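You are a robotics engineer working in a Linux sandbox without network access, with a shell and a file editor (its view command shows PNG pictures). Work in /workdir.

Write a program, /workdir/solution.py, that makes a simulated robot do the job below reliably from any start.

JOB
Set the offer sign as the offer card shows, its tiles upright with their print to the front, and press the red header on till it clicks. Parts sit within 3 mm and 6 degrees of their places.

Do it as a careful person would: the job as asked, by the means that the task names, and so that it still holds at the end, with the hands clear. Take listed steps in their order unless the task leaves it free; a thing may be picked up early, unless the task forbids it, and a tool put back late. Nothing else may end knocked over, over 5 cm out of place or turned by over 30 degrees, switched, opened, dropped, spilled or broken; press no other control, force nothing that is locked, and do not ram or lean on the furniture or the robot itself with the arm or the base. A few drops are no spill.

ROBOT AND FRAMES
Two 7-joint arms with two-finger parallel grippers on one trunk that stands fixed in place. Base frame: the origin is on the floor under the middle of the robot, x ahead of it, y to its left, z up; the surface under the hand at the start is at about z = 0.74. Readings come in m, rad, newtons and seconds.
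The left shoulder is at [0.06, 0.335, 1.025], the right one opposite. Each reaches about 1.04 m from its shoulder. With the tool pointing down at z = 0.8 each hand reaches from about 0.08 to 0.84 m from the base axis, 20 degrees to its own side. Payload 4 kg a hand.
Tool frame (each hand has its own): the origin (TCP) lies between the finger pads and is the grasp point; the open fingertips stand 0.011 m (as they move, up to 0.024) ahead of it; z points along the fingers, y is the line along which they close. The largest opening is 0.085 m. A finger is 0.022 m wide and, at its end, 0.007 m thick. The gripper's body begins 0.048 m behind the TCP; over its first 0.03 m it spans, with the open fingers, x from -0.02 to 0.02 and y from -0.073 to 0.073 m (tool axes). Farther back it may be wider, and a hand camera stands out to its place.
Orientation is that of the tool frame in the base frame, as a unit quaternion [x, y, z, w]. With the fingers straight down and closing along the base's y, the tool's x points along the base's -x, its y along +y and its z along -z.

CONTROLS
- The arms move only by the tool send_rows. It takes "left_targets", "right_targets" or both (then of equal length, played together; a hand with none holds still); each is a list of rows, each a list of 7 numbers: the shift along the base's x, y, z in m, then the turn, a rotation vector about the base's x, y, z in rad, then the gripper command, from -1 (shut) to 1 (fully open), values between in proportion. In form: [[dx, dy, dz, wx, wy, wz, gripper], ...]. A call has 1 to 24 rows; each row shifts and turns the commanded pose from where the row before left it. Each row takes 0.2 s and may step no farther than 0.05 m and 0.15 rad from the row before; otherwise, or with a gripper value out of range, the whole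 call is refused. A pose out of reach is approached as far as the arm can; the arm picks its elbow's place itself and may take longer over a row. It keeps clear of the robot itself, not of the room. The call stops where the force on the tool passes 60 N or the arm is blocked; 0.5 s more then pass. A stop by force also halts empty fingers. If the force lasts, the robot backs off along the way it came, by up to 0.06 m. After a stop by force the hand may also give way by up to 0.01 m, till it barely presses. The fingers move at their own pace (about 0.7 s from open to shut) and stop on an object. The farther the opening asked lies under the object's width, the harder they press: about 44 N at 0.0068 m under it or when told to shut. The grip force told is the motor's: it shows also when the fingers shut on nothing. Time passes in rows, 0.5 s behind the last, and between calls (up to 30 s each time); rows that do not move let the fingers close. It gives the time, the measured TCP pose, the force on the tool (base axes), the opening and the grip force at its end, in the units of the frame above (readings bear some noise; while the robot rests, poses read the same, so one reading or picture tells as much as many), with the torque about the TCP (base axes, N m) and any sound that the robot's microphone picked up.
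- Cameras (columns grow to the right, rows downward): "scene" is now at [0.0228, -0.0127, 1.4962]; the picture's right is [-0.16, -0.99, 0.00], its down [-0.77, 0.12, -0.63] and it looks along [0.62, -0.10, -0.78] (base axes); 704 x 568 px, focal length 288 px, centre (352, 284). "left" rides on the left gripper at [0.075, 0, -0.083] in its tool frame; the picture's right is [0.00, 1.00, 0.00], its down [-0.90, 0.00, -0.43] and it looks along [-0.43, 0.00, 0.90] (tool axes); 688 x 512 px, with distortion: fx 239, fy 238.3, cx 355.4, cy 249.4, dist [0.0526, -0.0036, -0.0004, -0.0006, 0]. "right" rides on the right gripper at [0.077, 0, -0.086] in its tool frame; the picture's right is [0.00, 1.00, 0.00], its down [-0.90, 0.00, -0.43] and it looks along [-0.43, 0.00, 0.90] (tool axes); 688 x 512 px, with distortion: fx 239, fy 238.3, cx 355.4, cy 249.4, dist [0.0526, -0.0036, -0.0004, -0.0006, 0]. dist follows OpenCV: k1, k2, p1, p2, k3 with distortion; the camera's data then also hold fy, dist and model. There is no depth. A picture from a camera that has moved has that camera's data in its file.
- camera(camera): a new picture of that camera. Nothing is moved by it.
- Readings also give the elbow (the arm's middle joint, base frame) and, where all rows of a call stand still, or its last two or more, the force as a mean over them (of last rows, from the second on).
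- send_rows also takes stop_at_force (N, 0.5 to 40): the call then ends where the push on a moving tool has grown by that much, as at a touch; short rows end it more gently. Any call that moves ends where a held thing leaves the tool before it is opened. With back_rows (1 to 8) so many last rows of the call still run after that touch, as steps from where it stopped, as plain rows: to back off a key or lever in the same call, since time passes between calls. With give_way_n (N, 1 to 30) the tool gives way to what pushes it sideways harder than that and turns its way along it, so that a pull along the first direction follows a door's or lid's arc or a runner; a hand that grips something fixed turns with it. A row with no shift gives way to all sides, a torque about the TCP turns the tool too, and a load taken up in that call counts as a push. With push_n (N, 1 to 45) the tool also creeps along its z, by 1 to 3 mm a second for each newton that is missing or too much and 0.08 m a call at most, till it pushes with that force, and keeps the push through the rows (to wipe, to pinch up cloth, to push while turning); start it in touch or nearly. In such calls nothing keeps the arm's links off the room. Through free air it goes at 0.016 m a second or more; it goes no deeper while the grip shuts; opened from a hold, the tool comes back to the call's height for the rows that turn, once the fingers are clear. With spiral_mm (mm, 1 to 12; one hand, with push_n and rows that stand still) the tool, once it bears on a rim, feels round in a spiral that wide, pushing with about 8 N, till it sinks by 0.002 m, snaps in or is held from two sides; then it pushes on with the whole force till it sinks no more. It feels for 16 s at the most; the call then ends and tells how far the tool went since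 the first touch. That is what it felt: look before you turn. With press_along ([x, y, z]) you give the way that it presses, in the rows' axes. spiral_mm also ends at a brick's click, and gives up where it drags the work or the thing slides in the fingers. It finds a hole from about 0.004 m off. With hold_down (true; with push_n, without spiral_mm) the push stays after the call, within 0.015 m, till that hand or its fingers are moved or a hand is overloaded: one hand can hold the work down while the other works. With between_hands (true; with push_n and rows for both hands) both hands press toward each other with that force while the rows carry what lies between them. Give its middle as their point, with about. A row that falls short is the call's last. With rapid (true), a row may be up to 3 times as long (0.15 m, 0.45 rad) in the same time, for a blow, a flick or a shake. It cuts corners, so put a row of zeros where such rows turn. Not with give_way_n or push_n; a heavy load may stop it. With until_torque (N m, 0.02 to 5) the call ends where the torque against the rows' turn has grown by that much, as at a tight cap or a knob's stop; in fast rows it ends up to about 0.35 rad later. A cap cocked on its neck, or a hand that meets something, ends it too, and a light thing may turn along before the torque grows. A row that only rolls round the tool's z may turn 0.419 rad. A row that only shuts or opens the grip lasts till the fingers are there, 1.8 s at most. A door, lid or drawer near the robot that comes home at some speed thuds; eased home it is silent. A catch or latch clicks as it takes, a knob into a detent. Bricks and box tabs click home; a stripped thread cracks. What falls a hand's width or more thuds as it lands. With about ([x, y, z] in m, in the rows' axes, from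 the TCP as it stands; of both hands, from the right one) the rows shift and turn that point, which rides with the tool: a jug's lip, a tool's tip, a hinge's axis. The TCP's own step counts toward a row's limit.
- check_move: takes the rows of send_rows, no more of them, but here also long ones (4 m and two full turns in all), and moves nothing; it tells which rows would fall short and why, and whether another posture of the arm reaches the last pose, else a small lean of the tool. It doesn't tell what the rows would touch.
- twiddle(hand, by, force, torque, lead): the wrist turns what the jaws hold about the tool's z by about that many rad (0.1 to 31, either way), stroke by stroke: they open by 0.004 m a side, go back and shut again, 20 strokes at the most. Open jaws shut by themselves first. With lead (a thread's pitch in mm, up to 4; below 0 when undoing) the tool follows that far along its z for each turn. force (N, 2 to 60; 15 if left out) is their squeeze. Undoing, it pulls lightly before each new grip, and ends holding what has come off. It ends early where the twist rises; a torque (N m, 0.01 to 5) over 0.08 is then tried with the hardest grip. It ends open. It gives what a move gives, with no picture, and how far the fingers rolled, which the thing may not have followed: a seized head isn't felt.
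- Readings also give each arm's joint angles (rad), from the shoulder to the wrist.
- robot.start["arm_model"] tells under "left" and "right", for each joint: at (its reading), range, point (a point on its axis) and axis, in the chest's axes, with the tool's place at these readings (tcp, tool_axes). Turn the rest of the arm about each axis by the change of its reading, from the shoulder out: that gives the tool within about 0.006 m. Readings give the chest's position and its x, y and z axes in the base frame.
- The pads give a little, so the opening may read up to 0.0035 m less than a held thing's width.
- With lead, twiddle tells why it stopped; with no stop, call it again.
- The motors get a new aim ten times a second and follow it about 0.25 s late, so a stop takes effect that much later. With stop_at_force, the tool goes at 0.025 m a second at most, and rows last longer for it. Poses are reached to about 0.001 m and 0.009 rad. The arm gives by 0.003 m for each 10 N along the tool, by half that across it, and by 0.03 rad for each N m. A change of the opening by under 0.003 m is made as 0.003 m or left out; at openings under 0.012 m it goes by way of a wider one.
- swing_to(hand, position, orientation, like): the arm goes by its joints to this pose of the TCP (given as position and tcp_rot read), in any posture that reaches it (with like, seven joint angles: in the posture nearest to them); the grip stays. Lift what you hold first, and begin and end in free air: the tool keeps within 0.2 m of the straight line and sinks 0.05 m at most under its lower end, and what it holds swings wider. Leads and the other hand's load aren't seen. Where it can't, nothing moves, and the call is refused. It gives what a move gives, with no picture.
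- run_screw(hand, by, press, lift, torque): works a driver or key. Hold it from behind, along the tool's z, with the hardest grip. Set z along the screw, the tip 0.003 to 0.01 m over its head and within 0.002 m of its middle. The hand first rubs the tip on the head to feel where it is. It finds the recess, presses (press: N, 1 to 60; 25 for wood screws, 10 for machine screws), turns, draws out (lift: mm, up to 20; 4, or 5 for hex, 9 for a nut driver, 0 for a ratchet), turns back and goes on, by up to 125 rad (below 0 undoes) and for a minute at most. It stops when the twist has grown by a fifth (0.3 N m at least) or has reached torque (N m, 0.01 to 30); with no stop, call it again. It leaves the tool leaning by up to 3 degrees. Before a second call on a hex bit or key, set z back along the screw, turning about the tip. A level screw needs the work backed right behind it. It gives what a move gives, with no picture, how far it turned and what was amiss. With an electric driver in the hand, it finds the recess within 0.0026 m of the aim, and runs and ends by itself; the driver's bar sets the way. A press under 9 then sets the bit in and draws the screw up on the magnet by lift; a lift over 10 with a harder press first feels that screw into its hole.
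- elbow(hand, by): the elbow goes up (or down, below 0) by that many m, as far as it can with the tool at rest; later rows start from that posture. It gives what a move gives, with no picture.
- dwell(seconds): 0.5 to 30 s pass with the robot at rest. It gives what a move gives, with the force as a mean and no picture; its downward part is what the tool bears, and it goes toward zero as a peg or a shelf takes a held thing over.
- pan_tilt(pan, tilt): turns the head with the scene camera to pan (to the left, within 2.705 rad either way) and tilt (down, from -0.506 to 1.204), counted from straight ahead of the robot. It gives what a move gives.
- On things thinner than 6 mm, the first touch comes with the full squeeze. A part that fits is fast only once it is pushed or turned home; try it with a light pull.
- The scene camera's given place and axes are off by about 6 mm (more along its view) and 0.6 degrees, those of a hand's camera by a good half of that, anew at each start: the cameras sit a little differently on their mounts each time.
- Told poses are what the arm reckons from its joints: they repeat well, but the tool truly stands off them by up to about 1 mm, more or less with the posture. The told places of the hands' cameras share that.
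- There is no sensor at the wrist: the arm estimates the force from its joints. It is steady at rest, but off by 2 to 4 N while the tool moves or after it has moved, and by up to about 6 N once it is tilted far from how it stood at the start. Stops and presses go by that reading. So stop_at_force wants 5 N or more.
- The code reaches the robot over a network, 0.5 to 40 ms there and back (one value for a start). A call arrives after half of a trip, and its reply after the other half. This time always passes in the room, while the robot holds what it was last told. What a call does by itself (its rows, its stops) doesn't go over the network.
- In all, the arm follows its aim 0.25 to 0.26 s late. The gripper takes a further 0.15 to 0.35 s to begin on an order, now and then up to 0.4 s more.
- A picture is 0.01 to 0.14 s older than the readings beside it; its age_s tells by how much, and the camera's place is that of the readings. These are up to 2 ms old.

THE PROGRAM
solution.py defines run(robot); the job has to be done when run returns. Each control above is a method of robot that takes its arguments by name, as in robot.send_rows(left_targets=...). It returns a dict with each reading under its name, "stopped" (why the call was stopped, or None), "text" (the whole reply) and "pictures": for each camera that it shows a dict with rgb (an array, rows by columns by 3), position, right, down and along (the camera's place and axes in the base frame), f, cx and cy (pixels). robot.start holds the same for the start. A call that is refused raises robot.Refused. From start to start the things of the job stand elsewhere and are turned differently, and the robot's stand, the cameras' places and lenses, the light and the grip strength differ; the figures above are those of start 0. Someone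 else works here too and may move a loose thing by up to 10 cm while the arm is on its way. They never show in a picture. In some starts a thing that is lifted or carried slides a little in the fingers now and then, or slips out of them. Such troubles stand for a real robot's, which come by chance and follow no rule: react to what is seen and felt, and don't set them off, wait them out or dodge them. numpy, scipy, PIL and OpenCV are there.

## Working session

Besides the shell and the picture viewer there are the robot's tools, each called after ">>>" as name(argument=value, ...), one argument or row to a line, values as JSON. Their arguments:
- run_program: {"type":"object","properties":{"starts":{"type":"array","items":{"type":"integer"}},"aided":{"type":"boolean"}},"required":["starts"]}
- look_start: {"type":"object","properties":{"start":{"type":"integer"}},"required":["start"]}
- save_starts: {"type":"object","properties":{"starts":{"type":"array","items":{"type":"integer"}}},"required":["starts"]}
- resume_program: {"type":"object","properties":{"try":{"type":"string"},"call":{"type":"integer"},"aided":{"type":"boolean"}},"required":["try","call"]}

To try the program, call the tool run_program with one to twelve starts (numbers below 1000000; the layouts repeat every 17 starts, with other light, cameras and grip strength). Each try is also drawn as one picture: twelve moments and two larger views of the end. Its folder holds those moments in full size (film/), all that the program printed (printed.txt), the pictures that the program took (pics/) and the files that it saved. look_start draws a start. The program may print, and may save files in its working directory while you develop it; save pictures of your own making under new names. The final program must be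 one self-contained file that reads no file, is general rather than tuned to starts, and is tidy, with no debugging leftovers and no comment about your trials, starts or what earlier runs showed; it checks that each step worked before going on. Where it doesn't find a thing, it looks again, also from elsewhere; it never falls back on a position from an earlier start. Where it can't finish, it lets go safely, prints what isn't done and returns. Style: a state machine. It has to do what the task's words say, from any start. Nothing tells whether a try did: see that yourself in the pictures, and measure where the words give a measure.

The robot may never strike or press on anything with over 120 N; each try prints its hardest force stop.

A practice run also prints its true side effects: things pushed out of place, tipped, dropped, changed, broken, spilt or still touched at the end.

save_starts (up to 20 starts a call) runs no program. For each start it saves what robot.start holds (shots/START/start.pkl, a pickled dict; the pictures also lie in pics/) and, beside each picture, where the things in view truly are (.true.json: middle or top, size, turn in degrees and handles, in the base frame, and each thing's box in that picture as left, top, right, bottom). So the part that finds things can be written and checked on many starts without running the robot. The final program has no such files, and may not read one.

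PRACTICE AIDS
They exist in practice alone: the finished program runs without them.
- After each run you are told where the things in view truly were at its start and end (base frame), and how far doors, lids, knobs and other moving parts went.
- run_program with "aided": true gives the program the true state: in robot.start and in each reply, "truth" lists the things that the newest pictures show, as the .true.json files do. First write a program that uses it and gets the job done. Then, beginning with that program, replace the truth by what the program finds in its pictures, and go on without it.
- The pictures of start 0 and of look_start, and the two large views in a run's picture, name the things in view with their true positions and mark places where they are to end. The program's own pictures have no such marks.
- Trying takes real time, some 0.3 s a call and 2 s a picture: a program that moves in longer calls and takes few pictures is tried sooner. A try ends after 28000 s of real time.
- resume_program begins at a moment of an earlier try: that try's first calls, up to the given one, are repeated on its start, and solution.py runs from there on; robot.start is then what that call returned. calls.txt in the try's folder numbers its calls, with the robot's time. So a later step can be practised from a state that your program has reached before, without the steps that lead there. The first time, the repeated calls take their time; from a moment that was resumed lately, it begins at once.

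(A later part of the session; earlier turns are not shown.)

```bash
cd /workdir && cat src/p2.py
```

```text
# ---------------------------------------------------------------- the things of the job

TILE_SIZE = np.array([0.008, 0.044, 0.046])
HEADER_SIZE = np.array([0.026, 0.220, 0.038])
HEADER_SKIRT = 0.008
FRAME_TOP, FRAME_SILL, FRAME_PITCH, PLATE = 0.1745, 0.022, 0.0511, 0.0063
ROWS, COLUMNS = 3, 4

TILE = Solid([(-0.004, 0.004), (-0.0216, 0.0216), (-0.023, 0.023)])
PLAIN_TILE = Block(*TILE.boxes)
MARKED_TILE = Block(*TILE.boxes, [(-0.004, -0.0216, -0.019), (-0.004, 0.0216, -0.019)])
TILE_FACE = Solid([(-0.004, -0.0035), (-0.0215, 0.0215), (-0.0215, 0.0215)])
TILE_EDGE = Solid([(-0.004, 0.004), (-0.0216, 0.0216), (0.0225, 0.023)])
STANDING_TILE = Solid([(-0.004, 0.004), (-0.0216, 0.0216), (-0.0135, 0.023)])
HEADER = Solid(np.outer(HEADER_SIZE, (-0.5, 0.5)))
STAND = Solid([(-0.0995, 0.0995), (-0.0995, 0.0995), (0, 0.016)])
CARD = Solid([(-0.07, 0.15), (-0.25, 0.25), (-0.13, 0.15)])
STAND_SLOTS = [shift(x, y, 0.029) for x in (-0.085, 0, 0.085) for y in (0.07, 0, -0.07)]
FRAME = Solid(
    [(-0.0503, 0.0503), (-0.1198, 0.1198), (0, PLATE)],
    [(0.0047, 0.0089), (-0.1056, 0.1056), (0, FRAME_TOP)],
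    *([(-0.0083, 0.0089), (side * 0.1012, side * 0.1056), (0, FRAME_TOP)] for side in (-1, 1)),
    *([(-0.0083, -0.0054), (side * 0.0955, side * 0.1056), (0, FRAME_TOP)] for side in (-1, 1)),
    *([(-0.0083, 0.0089), (y - 0.0018, y + 0.0018), (0, FRAME_TOP)] for y in (-FRAME_PITCH, 0, FRAME_PITCH)),
    *([(-0.0083, -0.0054), (y - 0.0072, y + 0.0072), (0, FRAME_TOP)] for y in (-FRAME_PITCH, 0, FRAME_PITCH)))


def on_table(x, y, angle=0.0):
    return shift(x, y, TABLE) @ turn("z", angle)


def righted(pose):
    """A pose turned about its y by so many quarters that its z points up."""
    return max((pose @ turn("y", angle) for angle in QUARTERS), key=lambda turned: turned[2, 2])


def levelled(pose):
    """The nearest pose that rests squarely on a level surface."""
    return shift(*pose[:3, 3]) @ turn("z", heading(pose)) @ inv(righted(pose)) @ pose


def half_height(pose, shape):
    return np.abs(levelled(pose)[2, :3]) @ shape.size / 2


def in_own_axes(pose, spread):
    """A spread along and about two level axes and the upright one, in the axes of a thing that may lie on its side."""
    return (np.reshape(spread, (2, 3)) @ np.abs(inv(righted(pose)) @ pose)[:3, :3]).ravel()


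def place_in_frame(row, column):
    """The middle of a tile in the frame's axes; row 0 is the bottom one, column 0 the left one."""
    return shift(-0.0007, ((COLUMNS - 1) / 2 - column) * FRAME_PITCH, FRAME_SILL + (row + 0.5) * TILE_SIZE[2])


def sweep(view, shape, material, middle, spread, count=1):
    """The places on the table, within a spread (x, y, turn) of a middle, where a shape stands out best."""
    spans = [np.arange(-reach, reach + step / 2, step) for reach, step in zip(spread, (0.015, 0.015, 0.13))]
    poses = stepped(grid(spans[0] + middle[0, 3], spans[1] + middle[1, 3], [TABLE], [0], [0], spans[2] + heading(middle)))
    margin = 0.013 * view.picture["f"] / np.linalg.norm(view.pose[:3, 3] - middle[:3, 3])
    scores = contrast(view, material, probes(view, shape, middle, margin), poses)
    found = []
    while len(found) < count and scores.max() > 0.3:
        best = poses[scores.argmax()]
        found.append(hunt([view], shape, material, best, (0.02, 0.02, 0, 0, 0, 0.13), (margin, margin / 2, 1.5)))
        scores[np.linalg.norm(poses[:, :2, 3] - best[:2, 3], axis=1) < 0.19] = 0
    return found


def measure(view, shape, material, guess):
    """The exact pose of a thing that rests close to a guess, or None if the picture doesn't show it there."""
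    pose, share = fit([view], shape, material, guess, in_own_axes(guess, (0.005, 0.005, 0.0015, 0.005, 0.005, 0.03)))
    return pose if share > 0.45 else None


def find_frame(view, expected):
    """The exact pose of the frame, and how well it shows; as its edges lie close together, it is sought from near and far."""
    slack, reaches = (0.003, 0.003, 0.001, 0.002, 0.0025, 0.005), (6, 4, 2.5, 1.5)
    fits = [fit([view], FRAME, "dark", expected, slack, reaches=reaches[first:]) for first in range(3)]
    return max(fits, key=lambda seen: seen[1])


def find_standing_tile(view, expected):
    """The exact pose of a tile that stands, perhaps crookedly, about where expected, or None; and how well it shows."""
    pose, share = fit([view], STANDING_TILE, "any", expected, (0.002, 0.002, 0.0005, 0.003, 0.003, 0.01), reaches=(5, 3, 2, 1.5))
    if share > 0.4:
        return pose, share
    start = hunt([view], STANDING_TILE, "any", raised(expected, 0.003), (0.002, 0.01, 0.004, 0.3, 0.1, 0.05), (4, 3, 2, 1.5))
    pose, share = fit([view], STANDING_TILE, "any", start, (0.001, 0.001, 0.001, 0.03, 0.02, 0.01), reaches=(2.5, 1.5))
    return levelled(pose) if share > 0.6 else None, 0.0


def find_held_tile(view, expected, doubted):
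    """The exact pose of a tile that the viewing hand holds by its side edges and that may have slid, or None."""
    view, slack = view.whole(), (0.0015, 0.0003, 0.001, 0.004, 0.02, 0.004)
    share = fit([view], MARKED_TILE, "any", expected, slack, reaches=(3, 2, 1.5))[1]
    if doubted or share < 0.7:
        start = hunt([view], MARKED_TILE, "any", expected, (0.01, 0.001, 0.008, 0, 0.3, 0), (2, 1.5, 1.5, 1), 7000)
        pose, better = fit([view], MARKED_TILE, "any", expected, (0.005, 0.0003, 0.002, 0.004, 0.1, 0.004), start, (2, 1.5))
        if better > max(0.7, share + (0.05 if doubted else 0.18)):
            return pose
    pose, share = fit([view], TILE, "any", expected, slack, reaches=(3, 2, 1.5))
    return pose if share > 0.5 else None


def find_held(view, shape, material, tool, held):
    """The exact pose of a thing that a tool holds about as known, though it may have slid and turned; or None."""
    across = np.abs(held[1, :3])
    slack, spread = np.r_[0.005 - 0.0035 * across, 0.01 + 0.07 * across], np.r_[0.015 - 0.014 * across, 0.4 * across]
    pose, share = fit([view], shape, material, tool @ held, slack, reaches=(8, 4, 2.5, 1.5))
    if share < 0.7:
        fits = (pose, share), fit([view], shape, material, hunt([view], shape, material, tool @ held, spread), slack)
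        pose, share = max(fits, key=lambda found: found[1])
    return pose if share > 0.45 else None


def tile_guesses(views, spots, colour, settle):
    """Rough poses, flat, on edge and leaning, of a tile that pictures show at spots; its faces and edges aren't told apart."""
    for view, spot in zip(views[:2], spots):
        face = hunt([view], TILE_FACE, "tile", spot, (0, 0.012, 0.012, 0.8, 0, 0), (4, 3, 2, 2))
        yield hunt(views, TILE, "tile", settle(TILE, face), (0, 0.006, 0.006, 0.1, 0, 0), (2, 2, 1.5), 700)
    middle = crossing(np.array([view.pose[:3, 3] for view in views]), np.array(spots)[:, :3, 3])
    yield hunt(views, TILE_EDGE, colour, shift(*middle[:2], TABLE + 0.03), (0.02, 0.02, 0.01, 0, 0, 1.6), (3, 2.5, 2, 1.5), 5000)
    angles = np.radians(grid(range(0, 360, 15), range(0, 91, 10), range(-45, 45, 15)))
    poses = np.array([placed(middle, axes) for axes in Rotation.from_euler("ZYX", angles).as_matrix()])
    rim = np.array([(0, y, z) for y, z in grid(range(-2, 3), range(-2, 3)) / 2 if max(abs(y), abs(z)) == 1])
    scores = sum(contrast(view, "tile", np.array([0.016 * rim, 0.03 * rim]), poses) for view in views)
    for pose in poses[np.argsort(-scores)[:40:10]]:
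        yield hunt(views, TILE, "tile", pose, (0.01, 0.01, 0.01, 0.4, 0.4, 0.4), (4, 3, 2, 2), 1500)


def orient_tile(views, pose):
    """Tells a tile's front and bottom by the print and the red line; gives the shape to look for, and its pose.

    Where no red line is seen, the face that shows best is taken for the back unless it has a print."""
    zs, lines = np.arange(-0.032, -0.0095, 0.001), [(0.12, None)]
    band = upright_sheet(-TILE_SIZE[0] / 2, np.linspace(-0.015, 0.015, 11), zs)
    for view in views:
        face = pose if facing(view, pose) > 0 else pose @ turn("z", math.pi)
        if facing(view, face) > 0.3 and read_tile(view, face).inked:
            for turned in (face @ turn("x", angle) for angle in QUARTERS):
                colours = view.read(view.image, view.project(apply(turned, band))) + 8
                red = np.median(np.log(colours[..., 0] / colours[..., 1]), 1)
                ridge = red[4:-4] - np.maximum(red[:-8], red[8:])
                lines.append((ridge.max(), turned @ shift(z=(zs[4 + ridge.argmax()] + 0.021) / 2)))
    marked = max(lines, key=lambda line: line[0])[1]
    if marked is not None:
        return MARKED_TILE, marked
    view = max(views, key=lambda view: abs(facing(view, pose)))
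    face = pose if facing(view, pose) > 0 else pose @ turn("z", math.pi)
    return PLAIN_TILE, face if read_tile(view, face).inked else face @ turn("z", math.pi)


def measure_loose_tile(views, spots, colour, settle):
    """The shape and the exact pose of a tile that rests in any way where pictures show it, and how well it shows."""
    found = []
    for guess in tile_guesses(views, spots, colour, settle):
        shape, guess = orient_tile(views, guess)
        guess = hunt(views, shape, "any", guess, (0.004, 0.004, 0.004, 0.15, 0.15, 0.15), (2, 1.5, 1), 1500)
        pose, share = fit(views, shape, "any", guess, (0.003, 0.002, 0.002, 0.1, 0.1, 0.1), reaches=(2.5, 1.5))
        if apart(pose, settle(TILE, pose))[1] < 0.35:
            slack = (0.001, 0.002, 0.002, 0.04, 0.005, 0.005)
            flat, good = fit(views, shape, "any", settle(TILE, pose), slack, reaches=(3, 2, 1.5))
            if good > share - 0.2:
                pose, share = settle(TILE, flat), max(good, share)
        found.append((shape, pose, share))
    return max(found, key=lambda seen: seen[2])


def colour_share(view, pose, colour):
    """How much of a tile's upper side, which is lit best, has a colour and is bright, as far as a picture shows it."""
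    up, spans = np.abs(pose[2, :3]).argmax(), list(np.outer((0.002, 0.018, 0.018), np.linspace(-1, 1, 9)))
    spans[up] = [np.sign(pose[2, up]) * TILE_SIZE[up] / 2]
    pixels = view.project(apply(pose, grid(*spans)))
    seen = view.sees(pixels)
    return view.read(np.minimum(view.like[colour], view.like["tile"]), pixels) @ seen / max(1, seen.sum())


def shows_tile(view, pose, colour):
    """Whether the face of a tile of a colour is to be seen at a pose."""
    face = grid([-TILE_SIZE[0] / 2], np.linspace(-0.013, 0.013, 9), np.linspace(-0.016, 0.016, 9))
    return view.read(view.like[colour], view.project(apply(pose, face))).mean() > 0.3


def measure_header(view, bar, settle):
    """The exact pose of the header, standing or lying, where a red bar is seen; or None."""
    fits = []
    for roll in QUARTERS[:2]:
        guess = bar @ turn("y", roll)
        for reach in (0.015, 0.008):
            guess = hunt([view], HEADER, "red", settle(HEADER, guess), in_own_axes(guess, (reach, reach, 0, 0, 0, 4 * reach)))
        fits.append(fit([view], HEADER, "red", guess, in_own_axes(guess, (0.005, 0.005, 0.0015, 0.02, 0.02, 0.03))))
    pose, share = max(fits, key=lambda found: found[1])
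    return pose if share > 0.45 else None


def orient_header(view, pose):
    """Tells the header's top from its open side by the lettering, which sits nearer the top; None if that isn't seen."""
    side = -facing(view, pose)
    ys, zs = np.arange(-0.08, 0.081, 0.002), np.arange(-0.016, 0.0161, 0.001)
    pixels = view.project(apply(pose, upright_sheet(np.sign(side) * HEADER_SIZE[0] / 2, ys, zs)))
    colours = view.read(view.image, pixels) + 8
    pale = colours[..., 1] / colours[..., 0]
    ink = np.maximum(0, pale[:, np.abs(ys) < 0.022].mean(1) - pale[:, np.abs(ys) > 0.04].mean(1) - 0.05)
    offset = ink @ zs / (ink.sum() + 1e-6)
    if abs(side) < 0.35 or ink.max() < 0.08 or abs(offset) < 0.0015 or not view.sees(pixels).all():
        return None
    return pose if offset > 0 else pose @ turn("y", math.pi)


def patches(view, material, height, middle, reach):
    """The patches of a material as seen from above, were they at that height: (pose, length, width) of each."""
    step = 0.002
    xs, ys = (middle[axis, 3] + np.arange(-reach[axis], reach[axis], step) for axis in (0, 1))
    pixels = view.project(grid(xs, ys, [height]).reshape(len(xs), len(ys), 3))
    mask = (view.read(view.like[material], pixels) > 0.5) & view.sees(pixels)
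    labels, count = ndimage.label(ndimage.binary_opening(ndimage.binary_closing(mask, iterations=2), iterations=2))
    found = []
    for label in range(1, count + 1):
        cells = np.argwhere(labels == label)
        if len(cells) > 60:
            centre, sides, angle = cv2.minAreaRect((cells * step + (xs[0], ys[0])).astype(np.float32))
            across = math.radians(angle + 90 * (sides[0] > sides[1]))
            across = (across + math.pi / 2) % math.pi - math.pi / 2
            found.append((shift(*centre, height) @ turn("z", across), max(sides), min(sides)))
    return found


def find_bars(view, middle, reach):
    """Where red bars of the header's size lie, the nearest to the middle first."""
    bars = [pose for pose, length, width in patches(view, "red", TABLE + 0.02, middle, reach)
            if 0.19 < length < 0.28 and 0.02 < width < 0.075]
    return sorted(bars, key=lambda pose: apart(pose, middle)[0])


# ---------------------------------------------------------------- reading prints

class Print:
    """The colour of a tile's face and the ink on it, at about a pixel to the millimetre."""

    def __init__(self, pixels, colour, inside=True):
        green = pixels[..., 1] + 1
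        ink = inside * (1 - green / ndimage.grey_closing(green, 13))
        self.colour, self.inked = colour, ink.max() > 0.25
        self.ink = ramp(ink, 0.2 * ink.max(), 0.85 * ink.max() + 1e-6).astype(np.float32)

    def likeness(self, other):
        """From 0 to 1: how well the two prints cover each other at the best size and shift."""
        if not (self.inked and other.inked) or self.colour != other.colour:
            return 0.0
        field, best = unit(np.pad(other.ink, 18).ravel()).reshape(np.add(other.ink.shape, 36)), 0.0
        for size, stretch in itertools.product(np.arange(0.8, 1.21, 0.05), (0.8, 0.87, 0.94, 1.0, 1.08)):
            ink = cv2.resize(self.ink, None, fx=size * stretch, fy=size)
            best = max(best, cv2.matchTemplate(field, ink, cv2.TM_CCORR).max() / np.linalg.norm(ink))
        return float(best)


def upright_sheet(x, ys, zs):
    """Points of an upright plane, laid out as the rows and columns of a picture."""
    return grid([x], ys, zs).reshape(len(ys), len(zs), 3).transpose(1, 0, 2)


def read_tile(view, pose):
    face = upright_sheet(-TILE_SIZE[0] / 2, np.arange(0.018, -0.0181, -0.001), np.arange(0.02, -0.0141, -0.001))
    pixels = view.project(apply(pose, face))
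    colours = view.read(view.image, pixels)
    colours /= np.percentile(colours, 85, axis=1, keepdims=True) / 200 + 1e-3
    return Print(colours, "yellow" if view.read(view.like["yellow"], pixels).mean() > 0.3 else "white")


def read_stand(view, stand):
    """What each slot of a stand shows, and which slots are filled. The clearest tiles tell where all are in this picture."""
    slots, offsets = [stand @ slot for slot in STAND_SLOTS], []
    for slot, colour in itertools.product(slots, ("white", "yellow")):
        start = hunt([view], STANDING_TILE, colour, slot, (0.01, 0.01, 0, 0, 0, 0.02), (3, 2, 1.5), 500)
        pose, share = fit([view], STANDING_TILE, colour, slot, (0.01, 0.01, 0.0005, 0.005, 0.005, 0.02), start, (2.5, 1.5))
        if share > 0.4:
            offsets.append(pose[:3, 3] - slot[:3, 3])
    slots = (shift(*np.median(offsets, 0)) if offsets else shift()) @ np.array(slots)
    shares = [fit([view], STANDING_TILE, "any", slot, (0.001, 0.001, 0.0005, 0.003, 0.003, 0.01), reaches=(2, 1.5))[1]
              for slot in slots]
    return [read_tile(view, slot) for slot in slots], np.flatnonzero(np.array(shares) > 0.51)


def read_card(view, middle):
    """The prints of the sign drawn on a card that stands near a point, by (row, column), or None."""
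    x, y, z = middle - view.pose[:3, 3]
    sheet = shift(*middle) @ turn("z", math.atan2(y, x)) @ turn("y", math.atan2(-z, math.hypot(x, y)))
    pixels = view.project(apply(sheet, upright_sheet(0, np.arange(0.4, -0.4, -0.001), np.arange(0.3, -0.3, -0.001))))
    colours, yellow = view.read(view.image, pixels), view.read(view.like["yellow"], pixels)
    green = colours[..., 1] * view.sees(pixels)
    for level in (0.7, 0.8, 0.6):
        labels, _ = ndimage.label(ndimage.binary_opening(green > level * ndimage.maximum_filter(green, 21), iterations=1))
        cells = []
        for label, box in enumerate(ndimage.find_objects(labels), 1):
            mask = labels[box] == label
            if 22 < min(mask.shape) and max(mask.shape) < 100:
                hull = cv2.convexHull(np.argwhere(mask)[:, ::-1].astype(np.int32))
                inside = cv2.fillConvexPoly(np.zeros(mask.shape, np.uint8), hull, 1) > 0
                if inside.mean() > 0.55 and mask.sum() < 0.97 * inside.sum():
                    cells.append((np.argwhere(inside).mean(0)[::-1] + (box[1].start, box[0].start), box, inside))
        usual = np.median([inside.sum() for _, _, inside in cells] or [0])
        cells = [cell for cell in cells if cell[2].sum() > 0.4 * usual]
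        for seed in cells if len(cells) >= ROWS * COLUMNS else ():
            near = sorted(cells, key=lambda cell: np.linalg.norm(cell[0] - seed[0]))[:ROWS * COLUMNS]
            prints = read_cells(near, colours, yellow)
            if prints:
                return prints
    return None


def read_cells(cells, colours, yellow):
    """The prints of bright cells by (row, column), or None unless they stand in the sign's rows and columns."""
    cells = sorted(cells, key=lambda cell: -cell[0][1])
    cells = [cell for row in range(ROWS)
             for cell in sorted(cells[row * COLUMNS:(row + 1) * COLUMNS], key=lambda cell: cell[0][0])]
    places = list(itertools.product(range(ROWS), range(COLUMNS)))
    lattice, centres = np.array(places, float)[:, ::-1] * (1, -1), np.array([cell[0] for cell in cells])
    warp = cv2.findHomography(lattice, centres)[0]
    if warp is None or np.abs(cv2.perspectiveTransform(lattice[None], warp)[0] - centres).max() > 5:
        return None
    prints = {}
    for place, spot, (_, box, inside) in zip(places, lattice, cells):
        square = grid(np.linspace(-0.5, 0.5, 48), np.linspace(-0.5, 0.5, 48))[:, ::-1] + spot
        pixels = cv2.perspectiveTransform(square[None], warp).reshape(48, 48, 2)
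        core = np.zeros(yellow.shape, np.float32)
        core[box] = ndimage.binary_erosion(inside, iterations=3)
        colour = "yellow" if yellow[box][inside].mean() > 0.3 else "white"
        prints[place] = Print(View.read(colours, pixels), colour, View.read(core, pixels) > 0.5)
    return prints
```

```bash
cd /workdir && sed -n 262,510p src/p4.py
```

```text
        def cost(pose):
            given, taken = pose @ grips[giver.hand], pose @ grip
            return (giver.effort(given, backed_off(giver.hand, given)) + 5 * max(0, given[2, 2])
                    + taker.effort(backed_off(taker.hand, taken), taken, *onward) + 5 * max(0, taken[2, 2]))

        return min((shift(x, self.frame[1, 3] + y, 1.04) @ turn("y", roll) @ placed((0, 0, 0), opposed)
                    for x, y, roll in grid((0.45, 0.52), (0, -0.06, -0.12), np.radians(range(0, 360, 15)))), key=cost)

    def hand_over(self, grip, *onward):
        """The other hand takes the held thing by a grip."""
        giver, taker, width = self.arm, self.arms[OTHER[self.arm.hand]], grip_width(self.shape, grip)
        pose = self.meeting(taker, grip, onward)
        given = pose @ inv(self.held)
        giver.travel(shift(y=0.1 * SIDES[giver.hand]) @ given, given)
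        taker.opening = width + 0.024
        taker.travel(backed_off(taker.hand, pose @ grip), pose @ grip, *onward)
        giver.go(given)
        try:
            taker.go(pose @ grip @ shift(z=-0.08))
            for backs in ((0.08, 0.04), (0.04, 0)):
                self.check_held(taker.look())
                taker.go(*(giver.tool @ self.held @ grip @ shift(z=-back) for back in backs), pace=0.01, stop_at_force=10)
            if not taker.take(width):
                raise Hindered("the other hand didn't get hold")
        except Hindered:
            taker.move(taker.aim @ shift(z=-0.08), backed_off(taker.hand, taker.aim))
            raise
        self.held, self.arm = inv(taker.tool) @ giver.tool @ self.held, taker
        giver.release()
        giver.go(given @ shift(z=-0.08), backed_off(giver.hand, given))
        self.park(giver)

    def laying(self, arm):
        """The tool's pose at which the held thing lies lowest on a level at the origin; a tile is to fall on its back."""
        points = np.vstack([apply(self.held, self.shape.points), hand_points(arm.width)])

        def rested(tilt):
            tool = leaning(tilt)
            return shift(*-(tool @ self.held)[:2, 3], -apply(tool, points)[:, 2].min()) @ tool

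        def cost(tool):
            thing = tool @ self.held
            return thing[2, 3] - 0.03 * (self.shape is not HEADER and thing[2, 0] < -0.35)

        return min(map(rested, range(-52, 53)), key=cost)

    def put_down(self, arm):
        """Sets what an arm holds down where the table is free."""
        if not arm.holds():
            return

        def cost(tool):
            return (20 * self.crowding(self.shape, tool @ self.held) + arm.effort(lifted(tool), tool)
                    + 20 * (self.room(apply(tool, hand_points(arm.width + 0.02))) < 0.01))

        self.spot_header(self.glance())
        laid, spots = self.laying(arm), grid((-0.18, -0.25, -0.32), (-0.16, -0.08, 0, 0.08, 0.16), QUARTERS)
        tools = [self.frame @ shift(x, y) @ turn("z", yaw) @ laid for x, y, yaw in spots]
        tool = min(tools, key=lambda tool: cost(tool) + self.shake())
        arm.travel(raised(tool, 0.06), tool)
        arm.move(raised(tool, -0.005), pace=0.004, stop_at_force=7)
        if arm.tool[2, 3] > tool[2, 3] + 0.015 and self.attempt(self.recover) < 4:
            raise Hindered("the place isn't free")
        arm.release()
        self.dropped = None if self.shape is HEADER else tool @ self.held
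        arm.move(poised(raised(arm.aim, 0.01)))

    # ------------------------------------------------------------ states: finding and reading

    def calibrate(self):
        for hand, arm in self.arms.items():
            self.park(arm)
            if not arm.calibrate(self.robot.start["pictures"][hand]):
                arm.calibrate(arm.look().picture)
        return self.survey

    def survey(self):
        view, ahead = self.scene(), on_table(0.7, 0)
        frames = sweep(view, FRAME, "dark", ahead, (0.22, 0.33, 0.4))
        stands = sweep(view, STAND, "wood", ahead, (0.3, 0.6, 0.78), 2)
        middle, spread = (frames[0], (0.045, 0.045, 0.13)) if frames else (ahead, (0.22, 0.33, 0.4))
        self.frame = self.search(self.nearest_hand(middle), FRAME, "dark", middle, spread)
        if self.frame is None:
            self.robot.pan_tilt(pan=0, tilt=0.85)
            return self.survey
        for hand, side in SIDES.items():
            self.arms[hand].middle = self.frame[1, 3]
            beside = [stand for stand in stands if side * (stand[1, 3] - self.frame[1, 3]) > 0]
            self.stands[hand] = beside[0] if beside else self.frame @ shift(-0.05, 0.3 * side)
        self.spot_header(view)
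        return self.read_offer

    def read_offer(self):
        eyes = [("left", 0.08, 1.07), ("left", 0.13, 1.04), ("left", 0.05, 1.1)]
        for hand, back, height in eyes[self.attempt(self.read_offer) % 3:] + [("right", 0.08, 1.07)]:
            arm, x, y = self.use(hand), self.frame[0, 3], self.frame[1, 3] + 0.3 * SIDES[hand]
            middle = np.array([x + 0.22, y, TABLE + 0.13])
            tool = arm.vantage(np.array([x - back, y, height]), middle + grid([0], (-0.18, 0.18), (-0.13, 0.1)))
            if tool is not None:
                arm.travel(tool)
                self.card, self.card_place = read_card(arm.look(), middle), shift(*middle)
                if self.card:
                    return self.read_tiles
        return self.read_offer

    def read_tiles(self):
        attempt, prints, self.standing = self.attempt(self.read_tiles), {}, set()
        for hand in HANDS:
            stand = self.locate_stand(hand)
            eye = (stand @ shift(-0.21, 0, 0.2) @ shift(*0.03 * np.array(NUDGES[attempt])))[:3, 3]
            tool = self.arm.vantage(eye, apply(stand, grid((-0.1, 0.1), (-0.1, 0.1), (0, 0.05))))
            if tool is None:
                return self.read_tiles
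            self.arm.travel(tool)
            shown, filled = read_stand(self.arm.look(), stand)
            prints.update(zip(itertools.product([hand], range(len(shown))), shown))
            self.standing.update(itertools.product([hand], filled.tolist()))
        likeness = np.array([[shown.likeness(self.card[place]) for shown in prints.values()] for place in self.open_places])
        places, tiles = linear_sum_assignment(-likeness)
        if likeness[places, tiles].min() < 0.89 - 0.015 * attempt:
            return self.read_offer
        self.sources = {self.open_places[place]: list(prints)[tile] for place, tile in zip(places, tiles)}
        self.standing.update(self.sources.values())
        return self.pick_tile

    def locate_stand(self, hand):
        stand = self.search(hand, STAND, "wood", self.stands[hand], (0.135, 0.135, 0.65))
        if stand is None:
            raise Unfinished(f"the {hand} tile stand isn't to be found")
        self.stands[hand] = stand
        return stand

    # ------------------------------------------------------------ states: the tiles

    def mouth(self, frame, column):
        """The middle of a column's opening at the top of the frame."""
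        return levelled(frame @ shift(*place_in_frame(0, column)[:2, 3], FRAME_TOP))

    def pick_tile(self):
        place = self.open_places[0]
        side, slot = self.sources[place]
        tile, above = self.stands[side] @ STAND_SLOTS[slot], raised(self.mouth(self.frame, place[1]), 0.04)
        arm = self.use(side)
        grip = tile_grip(min(TILE_TILTS, key=lambda tilt: (tilt > 40) + arm.effort(above @ tile_grip(tilt))
                             + arm.effort(*np.array([raised(tile, 0.2), tile]) @ tile_grip(tilt))))
        arm.opening = TILE_OPENING
        arm.travel(raised(tile @ grip, 0.05), tile @ grip)
        view = arm.look()
        stand = measure(view, STAND, "wood", self.stands[side])
        if stand is None:
            return self.find_stand
        self.stands[side] = on_table(*stand[:2, 3], heading(stand))
        tile = self.stands[side] @ STAND_SLOTS[slot]
        found, share = find_standing_tile(view, tile)
        self.standing.discard((side, slot))
        if share < 0.8 and not shows_tile(view, tile, self.card[place].colour):
            return self.find_dropped_tile
        if self.take_standing(found, grip):
            return self.carry_tile
        return self.find_dropped_tile if self.attempt(self.pick_tile) % 2 else self.find_stand

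    def take_standing(self, tile, grip):
        """Draws a tile out of its slot, measuring its pose again before the fingers shut; tells whether the hand has it."""
        arm = self.arm
        if tile is None or not arm.move(raised(levelled(tile) @ grip, 0.035), levelled(tile) @ grip, pace=0.01, stop_at_force=10):
            return False
        tile = find_standing_tile(arm.look(), levelled(tile))[0]
        if tile is None or not arm.take(TILE_SIZE[1]):
            return False
        self.note_held(MARKED_TILE, tile, grip)
        arm.move(raised(arm.aim, 0.025), pace=0.008)
        return True

    def find_stand(self):
        self.locate_stand(self.sources[self.open_places[0]][0])
        return self.pick_tile

    def carry_tile(self):
        """Brings the tile to its column by way of the frame's front."""
        arm = self.arm
        if not arm.holds():
            return self.pick_tile
        above = raised(self.mouth(self.frame, self.open_places[0][1]), TILE_SIZE[2] / 2 + 0.016) @ inv(self.held)
        before = shift(-0.1) @ above
        if arm.aim[0, 3] > before[0, 3]:
            arm.go(lifted(arm.aim), shift(before[0, 3] - arm.aim[0, 3]) @ lifted(arm.aim))
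        arm.carry(before, above)
        arm.go(above, pace=0.025)
        return self.insert_tile

    def line_up(self, nudge, doubted, frames):
        """Holds the tile just over its column as pictures show the two; gives the tool's pose there."""
        arm = self.arm
        for _ in range(3):
            view = arm.look()
            tile = find_held_tile(view, arm.tool @ self.held, doubted)
            if tile is not None:
                self.held = inv(arm.tool) @ tile
            frames.append(self.seen_frame(view))
            mouth = self.mouth(max(frames, key=lambda seen: seen[1])[0], self.open_places[0][1])
            above = mouth @ shift(*0.0013 * np.array(nudge), TILE_SIZE[2] / 2 + 0.007) @ inv(self.held)
            distance, angle = apart(arm.tool, above)
            arm.move(above, pace=0.01)
            if distance < 0.004 and angle < 0.06 or not arm.holds():
                break
        return above

    def insert_tile(self):
        """Lowers the tile into its column and lets it drop; one that won't go in is put down and taken afresh."""
        arm, frames = self.arm, []
        for count, nudge in enumerate(NUDGES[:1] + NUDGES[:5 + 2 * self.attempt(self.insert_tile)]):
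            above = self.line_up(nudge, count > 0, frames)
            if arm.holds():
                arm.move(raised(above, -0.026), pace=0.005, stop_at_force=8)
            if not arm.holds():
                return self.check_tile
            if above[2, 3] - arm.tool[2, 3] > 0.019:
                arm.release(0.012)
                return self.check_tile
            arm.move(raised(above, 0.003), pace=0.01)
        return self.shift_tile

    def check_tile(self):
        place = self.open_places[0]
        view = self.view_front()
        if not shows_tile(view, self.seen_frame(view)[0] @ place_in_frame(*place), self.card[place].colour):
            return self.pick_tile
        self.open_places, self.dropped = self.open_places[1:], None
        return self.pick_tile if self.open_places else self.find_header

    # ------------------------------------------------------------ states: a tile that was dropped

    def stray_tiles(self, view, middle, reach):
        """How tiles would lie where a picture shows patches of their size and colour outside the slots and the frame."""
        known = [self.uprights()] + [apply(tile, TILE.corners[0] * (2.2, 1.25, 1.25)) for tile in self.standing_tiles()]
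        if self.header is not None:
            known.append(apply(self.header, HEADER.corners[0] * (1, 0.4, 1)))
        view = view.without(known)
        return [self.settled(TILE, pose @ turn("y", math.pi / 2))
                for material in (self.card[self.open_places[0]].colour, "tile")
                for pose, length, _ in patches(view, material, TABLE + 0.012, middle, reach) if 0.028 < length < 0.08]

    def stray_spots(self):
        """Where pictures show something like the wanted tile: first before and beside the frame, then behind it."""
        side = self.sources[self.open_places[0]][0]
        for hand, middle in ((side, self.frame @ shift(-0.1, 0.12 * SIDES[side])), (OTHER[side], self.frame)):
            for view in self.lookouts(hand, middle):
                self.spot_header(view)
                yield from self.stray_tiles(view, self.frame @ shift(-0.17), (0.27, 0.48))
```

```bash
cd /workdir && cat src/p1.py
```

```text
"""Sets the offer sign as the offer card shows and presses the red header on.

A pose is a 4 x 4 matrix in the base frame. A thing's own x points from its front to its back, its y to the
left as one faces its front, and its z up.
"""
import collections
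import contextlib
import copy
import functools
import itertools
import math

import cv2
import numpy as np
from scipy import ndimage
from scipy.optimize import linear_sum_assignment, linprog
from scipy.spatial.transform import Rotation

TABLE = 0.74
HANDS = ("left", "right")
SIDES, OTHER = {"left": 1, "right": -1}, {"left": "right", "right": "left"}
QUARTERS = np.arange(4) * math.pi / 2


# ---------------------------------------------------------------- poses

def placed(position, rotation=np.eye(3)):
    pose = np.eye(4)
    pose[:3, :3], pose[:3, 3] = rotation, position
    return pose


def shift(x=0.0, y=0.0, z=0.0):
    return placed((x, y, z))


def turn(axis, angle):
    i, j = {"x": (1, 2), "y": (2, 0), "z": (0, 1)}[axis]
    pose = np.eye(4)
    pose[i, i] = pose[j, j] = math.cos(angle)
    pose[j, i], pose[i, j] = math.sin(angle), -math.sin(angle)
    return pose


def stepped(steps):
    """The pose or poses of (shift, rotation vector)."""
    steps = np.asarray(steps, float)
    poses = np.zeros(steps.shape[:-1] + (4, 4))
    poses[..., :3, :3] = Rotation.from_rotvec(steps[..., 3:]).as_matrix()
    poses[..., :3, 3], poses[..., 3, 3] = steps[..., :3], 1
    return poses


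def apply(pose, points):
    return points @ np.swapaxes(pose[..., :3, :3], -1, -2) + pose[..., None, :3, 3]


def raised(pose, by):
    return shift(z=by) @ pose


def heading(pose):
    return math.atan2(-pose[0, 1], pose[1, 1])


def apart(one, other):
    """The distance and the angle between two poses."""
    return (np.linalg.norm(one[:3, 3] - other[:3, 3]),
            Rotation.from_matrix(one[:3, :3].T @ other[:3, :3]).magnitude())


def slid(pose, seen):
    """A pose shifted and turned on the level to where its thing is seen."""
    angle = Rotation.from_matrix(seen[:3, :3] @ pose[:3, :3].T).as_rotvec()[2]
    return placed((*seen[:2, 3], pose[2, 3]), (turn("z", angle) @ pose)[:3, :3])


def crossing(starts, through):
    """The point nearest to lines, each from a start through a point."""
    ways = unit(through - starts)
    across = np.eye(3) - 0.999 * ways[:, :, None] * ways[:, None]
    return np.linalg.solve(across.sum(0), (across @ through[:, :, None]).sum(0)[:, 0])


def grid(*axes):
    return np.stack(np.meshgrid(*axes, indexing="ij"), -1).reshape(-1, len(axes)).astype(float)


def unit(vectors):
    return vectors / np.maximum(np.linalg.norm(vectors, axis=-1, keepdims=True), 1e-12)


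def ramp(value, low, high):
    return np.clip((value - low) / (high - low), 0, 1)


inv = np.linalg.inv


# ---------------------------------------------------------------- pictures

class View:
    """A picture, its camera's pose, and how much each pixel looks like each of the job's materials."""

    def __init__(self, picture, pose):
        self.picture, self.pose = picture, pose
        self.image = picture["rgb"].astype(np.float32)
        self.free = np.pad(np.ones_like(self.image[4:-4, 4:-4, 0]), 4)
        logs = np.log(cv2.GaussianBlur(self.image, (0, 0), 0.6) + 8)
        tone = np.dstack([logs[..., 0] - logs[..., 1], logs[..., 1] - logs[..., 2], logs.mean(2)])
        spots = self.project(grid(np.arange(0.3, 0.95, 0.02), np.arange(-0.6, 0.45, 0.02), [TABLE]))
        table = self.read(tone, spots[self.sees(spots)])
        red, yellow, light = np.moveaxis(tone - np.median(table[table[:, 0] <= np.median(table[:, 0])], 0), 2, 0)
        plain = ramp(red, 0.08, 0.2) * ramp(red, 0.8, 0.6) * ramp(light, -0.9, -0.55)
        washed_out = ramp(self.image[..., :2].min(2), 240, 253)
        self.like = {
            "dark": ramp(light, -0.1, -0.7) * ramp(red, 0.8, 0.55) * ramp(yellow, 0.6, 0.3),
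            "black": ramp(light, -0.3, -1.1) * ramp(red, 0.9, 0.7),
            "red": ramp(red, 0.5, 0.85),
            "wood": plain * ramp(yellow, 0.0, 0.12),
            "white": plain * ramp(yellow, 0.14, 0.02) * ramp(light, -0.7, -0.35),
            "yellow": ramp(yellow + 0.35 * washed_out, 0.4, 0.7) * ramp(red, 1.0, 0.8),
        }
        glaring = plain * ramp(red - 0.25 * yellow, 0.34, 0.29)
        self.like["tile"] = (np.max([self.like["white"], self.like["yellow"], glaring], 0)
                             * ramp(light + 0.5 * yellow, -0.25, -0.05))

    @staticmethod
    def told(picture):
        """Where the robot says that the picture's camera is."""
        axes = np.column_stack([picture["right"], picture["down"], picture["along"]])
        return placed(picture["position"], Rotation.from_matrix(axes).as_matrix())

    @staticmethod
    def read(layer, pixels):
        """A layer's values at pixels, which come as a list or as a table."""
        shape = pixels.shape[:-1] + layer.shape[2:]
        if not pixels.size:
            return np.zeros(shape)
        table = np.clip(pixels, -9, 9999).reshape(len(pixels), -1, 2).astype(np.float32)
        return cv2.remap(layer, table, None, cv2.INTER_LINEAR, borderMode=cv2.BORDER_REPLICATE).reshape(shape)

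    def without(self, bodies):
        """The same view less the parts that bodies, each given by its corners, take up."""
        view = copy.copy(self)
        view.free = self.free.copy()
        for corners in bodies:
            hull = cv2.convexHull(np.clip(self.project(corners), -3000, 3000).astype(np.int32))
            cv2.fillConvexPoly(view.free, hull, 0)
        return view

    def whole(self):
        """The same view with no part of it left out."""
        view = copy.copy(self)
        view.free = np.pad(np.ones_like(self.free)[4:-4, 4:-4], 4)
        return view

    def project(self, points):
        seen = (points - self.pose[:3, 3]) @ self.pose[:3, :3]
        depth = np.maximum(seen[..., 2], 1e-3)
        x, y = seen[..., 0] / depth, seen[..., 1] / depth
        k1, k2, p1, p2, k3 = self.picture.get("dist", [0] * 5)
        r = np.minimum(x * x + y * y, 6)
        gain = 1 + r * (k1 + r * (k2 + r * k3))
        x, y = x * gain + 2 * p1 * x * y + p2 * (r + 2 * x * x), y * gain + p1 * (r + 2 * y * y) + 2 * p2 * x * y
        lens = self.picture
        return np.stack([lens["f"] * x + lens["cx"], lens.get("fy", lens["f"]) * y + lens["cy"]], -1)

    def sees(self, pixels):
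        return self.read(self.free, pixels) > 0.99

    def ending(self, material, inner, outer):
        """How clearly a material ends between inner and outer pixels; "any" is whatever isn't black."""
        if material != "any":
            return self.read(self.like[material], inner) - self.read(self.like[material], outer)
        jump = np.linalg.norm(self.read(self.image, inner) - self.read(self.image, outer), axis=-1)
        return np.sqrt(ramp(jump, 5, 120)) * ramp(self.read(self.like["black"], inner), 1.0, 0.6)

    def edges(self, pixels, normals, material, reach):
        """For each pixel, how far along its normal the material ends, and how clearly."""
        offsets = np.arange(-reach - 2, reach + 2.01, 0.25)
        lines = pixels[:, None] + offsets[:, None] * normals[:, None]
        aside = normals[:, None, ::-1] * [-1, 1]
        colour = np.mean([self.read(self.image, lines + k * aside) for k in (-1, 0, 1)], 0)
        slope = np.linalg.norm(ndimage.gaussian_filter1d(colour, 2.5, axis=1, order=1), axis=2)
        ends = ramp(self.ending(material, lines[:, :-16], lines[:, 16:]), 0.05, 0.4)
        before, here, after = slope[:, 7:-9], slope[:, 8:-8], slope[:, 9:-7]
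        clear = (here >= before) * (here > after) * ramp(here, 0.3, 1.5) * ends
        offsets = offsets[8:-8]
        best = np.argmax(clear * np.sqrt(here) * np.exp(-(offsets / reach) ** 2), 1)
        pick = np.arange(len(pixels)), best
        between = (before - after)[pick] / np.minimum((before - 2 * here + after)[pick], -1e-6)
        return offsets[best] + 0.125 * np.clip(between, -1, 1), clear[pick]


# ---------------------------------------------------------------- shapes, and fitting them to pictures

class Outline:
    """Edges that stand out against the background from wherever they are seen, the material to their right."""

    def __init__(self, edges):
        self.edges = np.array(edges, float)

    def samples(self, view, pose):
        """Points along the outline and the way it runs there, in the shape's own axes."""
        ends = view.project(apply(pose, self.edges.reshape(-1, 3))).reshape(-1, 2, 2)
        counts = np.clip(np.linalg.norm(ends[:, 1] - ends[:, 0], axis=1) / 3, 0, 40).astype(int)
        shares = np.concatenate([(np.arange(count) + 1) / (count + 1) for count in counts])
        first, last = np.repeat(self.edges, counts, 0).transpose(1, 0, 2)
        return first + shares[:, None] * (last - first), unit(last - first)


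class Solid(Outline):
    """Boxes, each given by its spans along x, y and z."""

    def __init__(self, *boxes):
        self.boxes = np.sort(np.array(boxes, float), 2)
        self.corners = np.array([grid(*box) for box in self.boxes])
        pairs = [(a, a + bit) for a in range(8) for bit in (1, 2, 4) if not a & bit]
        super().__init__(self.corners[:, pairs].reshape(-1, 2, 3))
        self.points = np.linspace(self.edges[:, 0], self.edges[:, 1], 9).reshape(-1, 3)
        self.size = np.ptp(self.points, axis=0)

    def distance(self, points):
        """About how far the nearest of some points is from the boxes; below 0 if it is inside."""
        points = points[:, None]
        return np.maximum(self.boxes[..., 0] - points, points - self.boxes[..., 1]).max(2).min()

    def pierced(self, eye, points):
        way = (points - eye)[:, None, :, None] + 1e-12
        depths = (self.boxes - eye[:, None]) / way
        return (depths.min(3).max(2) < depths.max(3).min(2)).any(1)

    def samples(self, view, pose):
        points, along = super().samples(view, pose)
        eye = (inv(pose) @ view.pose)[:3, 3]
        aside = 5e-5 * unit(np.cross(along, points - eye))
        left, right = self.pierced(eye, points + aside), self.pierced(eye, points - aside)
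        return points[left != right], np.where(left[:, None], -along, along)[left != right]


class Block(Solid):
    """One box about the origin. Beside its outline, the edges between its seen faces count, and marks on its front."""

    def __init__(self, box, *marks):
        super().__init__(box)
        self.marks = [Outline([mark]) for mark in marks]

    def samples(self, view, pose):
        points, along = Outline.samples(self, view, pose)
        eye = (inv(pose) @ view.pose)[:3, 3]
        inner = (np.isclose(np.abs(points), self.size / 2) & (points * (eye - points) > 0)).sum(1) == 2
        parts = [super().samples(view, pose), (points[inner], along[inner])]
        parts += [mark.samples(view, pose) for mark in self.marks if facing(view, pose) > 0.25]
        return [np.vstack(part) for part in zip(*parts)]


def facing(view, pose):
    """How squarely a picture shows a thing's front, from 1 down to -1 for its back."""
    return -unit((inv(pose) @ view.pose)[:3, 3])[0]


def traced(view, shape, pose):
    """The seen part of a shape's outline: its points, their pixels and the outward normals there."""
    points, along = shape.samples(view, pose)
    pixels = view.project(apply(pose, points))
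    normals = unit(view.project(apply(pose, points + 1e-4 * along)) - pixels)[:, ::-1] * [1, -1]
    seen = view.sees(pixels)
    return points[seen], pixels[seen], normals[seen]


def probes(view, shape, pose, margin):
    """Pairs of points that lie so many pixels inside and outside a shape's outline."""
    points, along = shape.samples(view, pose)
    sight = points - (inv(pose) @ view.pose)[:3, 3]
    aside = unit(np.cross(along, sight)) * np.linalg.norm(sight, axis=1, keepdims=True) * margin / view.picture["f"]
    return np.array([points - aside, points + aside])[:, ::max(1, len(points) // 70)]


def contrast(view, material, pairs, poses):
    """For each pose, how much more the inner probes look like the material than the outer ones."""
    scores = []
    for some in np.array_split(poses, 1 + len(poses) // 2000):
        inner, outer = (view.project(apply(some, points)) for points in pairs)
        seen = view.sees(inner) & view.sees(outer)
        scores.append((view.ending(material, inner, outer) * seen).sum(1) / np.maximum(seen.sum(1), 0.7 * pairs.shape[1]))
    return np.concatenate(scores)


def hunt(views, shape, material, pose, spread, margins=(6, 4, 2.5, 1.5), trials=2500):
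    """The pose, within about the given spread along and about the shape's axes, at which it stands out best."""
    chance, spread = np.random.default_rng(0), np.array(spread, float)
    steps = chance.uniform(-1, 1, (trials, 6)) * spread
    best = np.zeros(6)
    for margin in margins:
        probed = [(view, probes(view, shape, pose @ stepped(best), margin)) for view in views]
        scores = [contrast(view, material, pairs, pose @ stepped(steps)) for view, pairs in probed if pairs.size]
        if not scores:
            break
        steps = steps[np.argsort(-sum(scores))[:20]]
        best = steps[0]
        scatter = 0.5 * steps.std(0) + 0.02 * spread
        steps = np.vstack([steps, (steps + chance.normal(size=(trials // 70, 20, 6)) * scatter).reshape(-1, 6)])
        steps = np.clip(steps, -spread, spread)
    return pose @ stepped(best)


def fit(views, shape, material, pose, slack, start=None, reaches=(4, 2.5, 1.5)):
    """Moves a shape, expected within the slack of a pose, onto its outline in pictures.

    Gives the pose and the share of the outline that was found there."""
    slack, change = np.array(slack, float) + 1e-7, inv(pose) @ (pose if start is None else start)
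    step = np.r_[change[:3, 3], Rotation.from_matrix(change[:3, :3]).as_rotvec()] / slack
    for reach in reaches:
        marks = []
        for view in views:
            points, pixels, normals = traced(view, shape, pose @ stepped(step * slack))
            if len(points) >= 12:
                offsets, weights = view.edges(pixels, normals, material, reach)
                marks.append((view, points, pixels + offsets[:, None] * normals, normals, weights))
        if not marks:
            return pose, 0.0
        weights = np.concatenate([mark[4] for mark in marks])

        def misses(step):
            trial = pose @ stepped(step * slack)
            return np.concatenate([((view.project(apply(trial, points)) - found) * normals).sum(1)
                                   for view, points, found, normals, _ in marks])

        for _ in range(6):
            miss = misses(step)
            slopes = np.array([misses(step + 0.01 * axis) - miss for axis in np.eye(6)]) / 0.01
            trust = 2 * weights / (1 + (3 * miss / reach) ** 2)
            step = step - np.linalg.solve(slopes * trust @ slopes.T + np.eye(6), slopes @ (trust * miss) + step)
    return pose @ stepped(step * slack), float(np.mean((weights > 0.2) & (np.abs(misses(step)) < 1)))
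```

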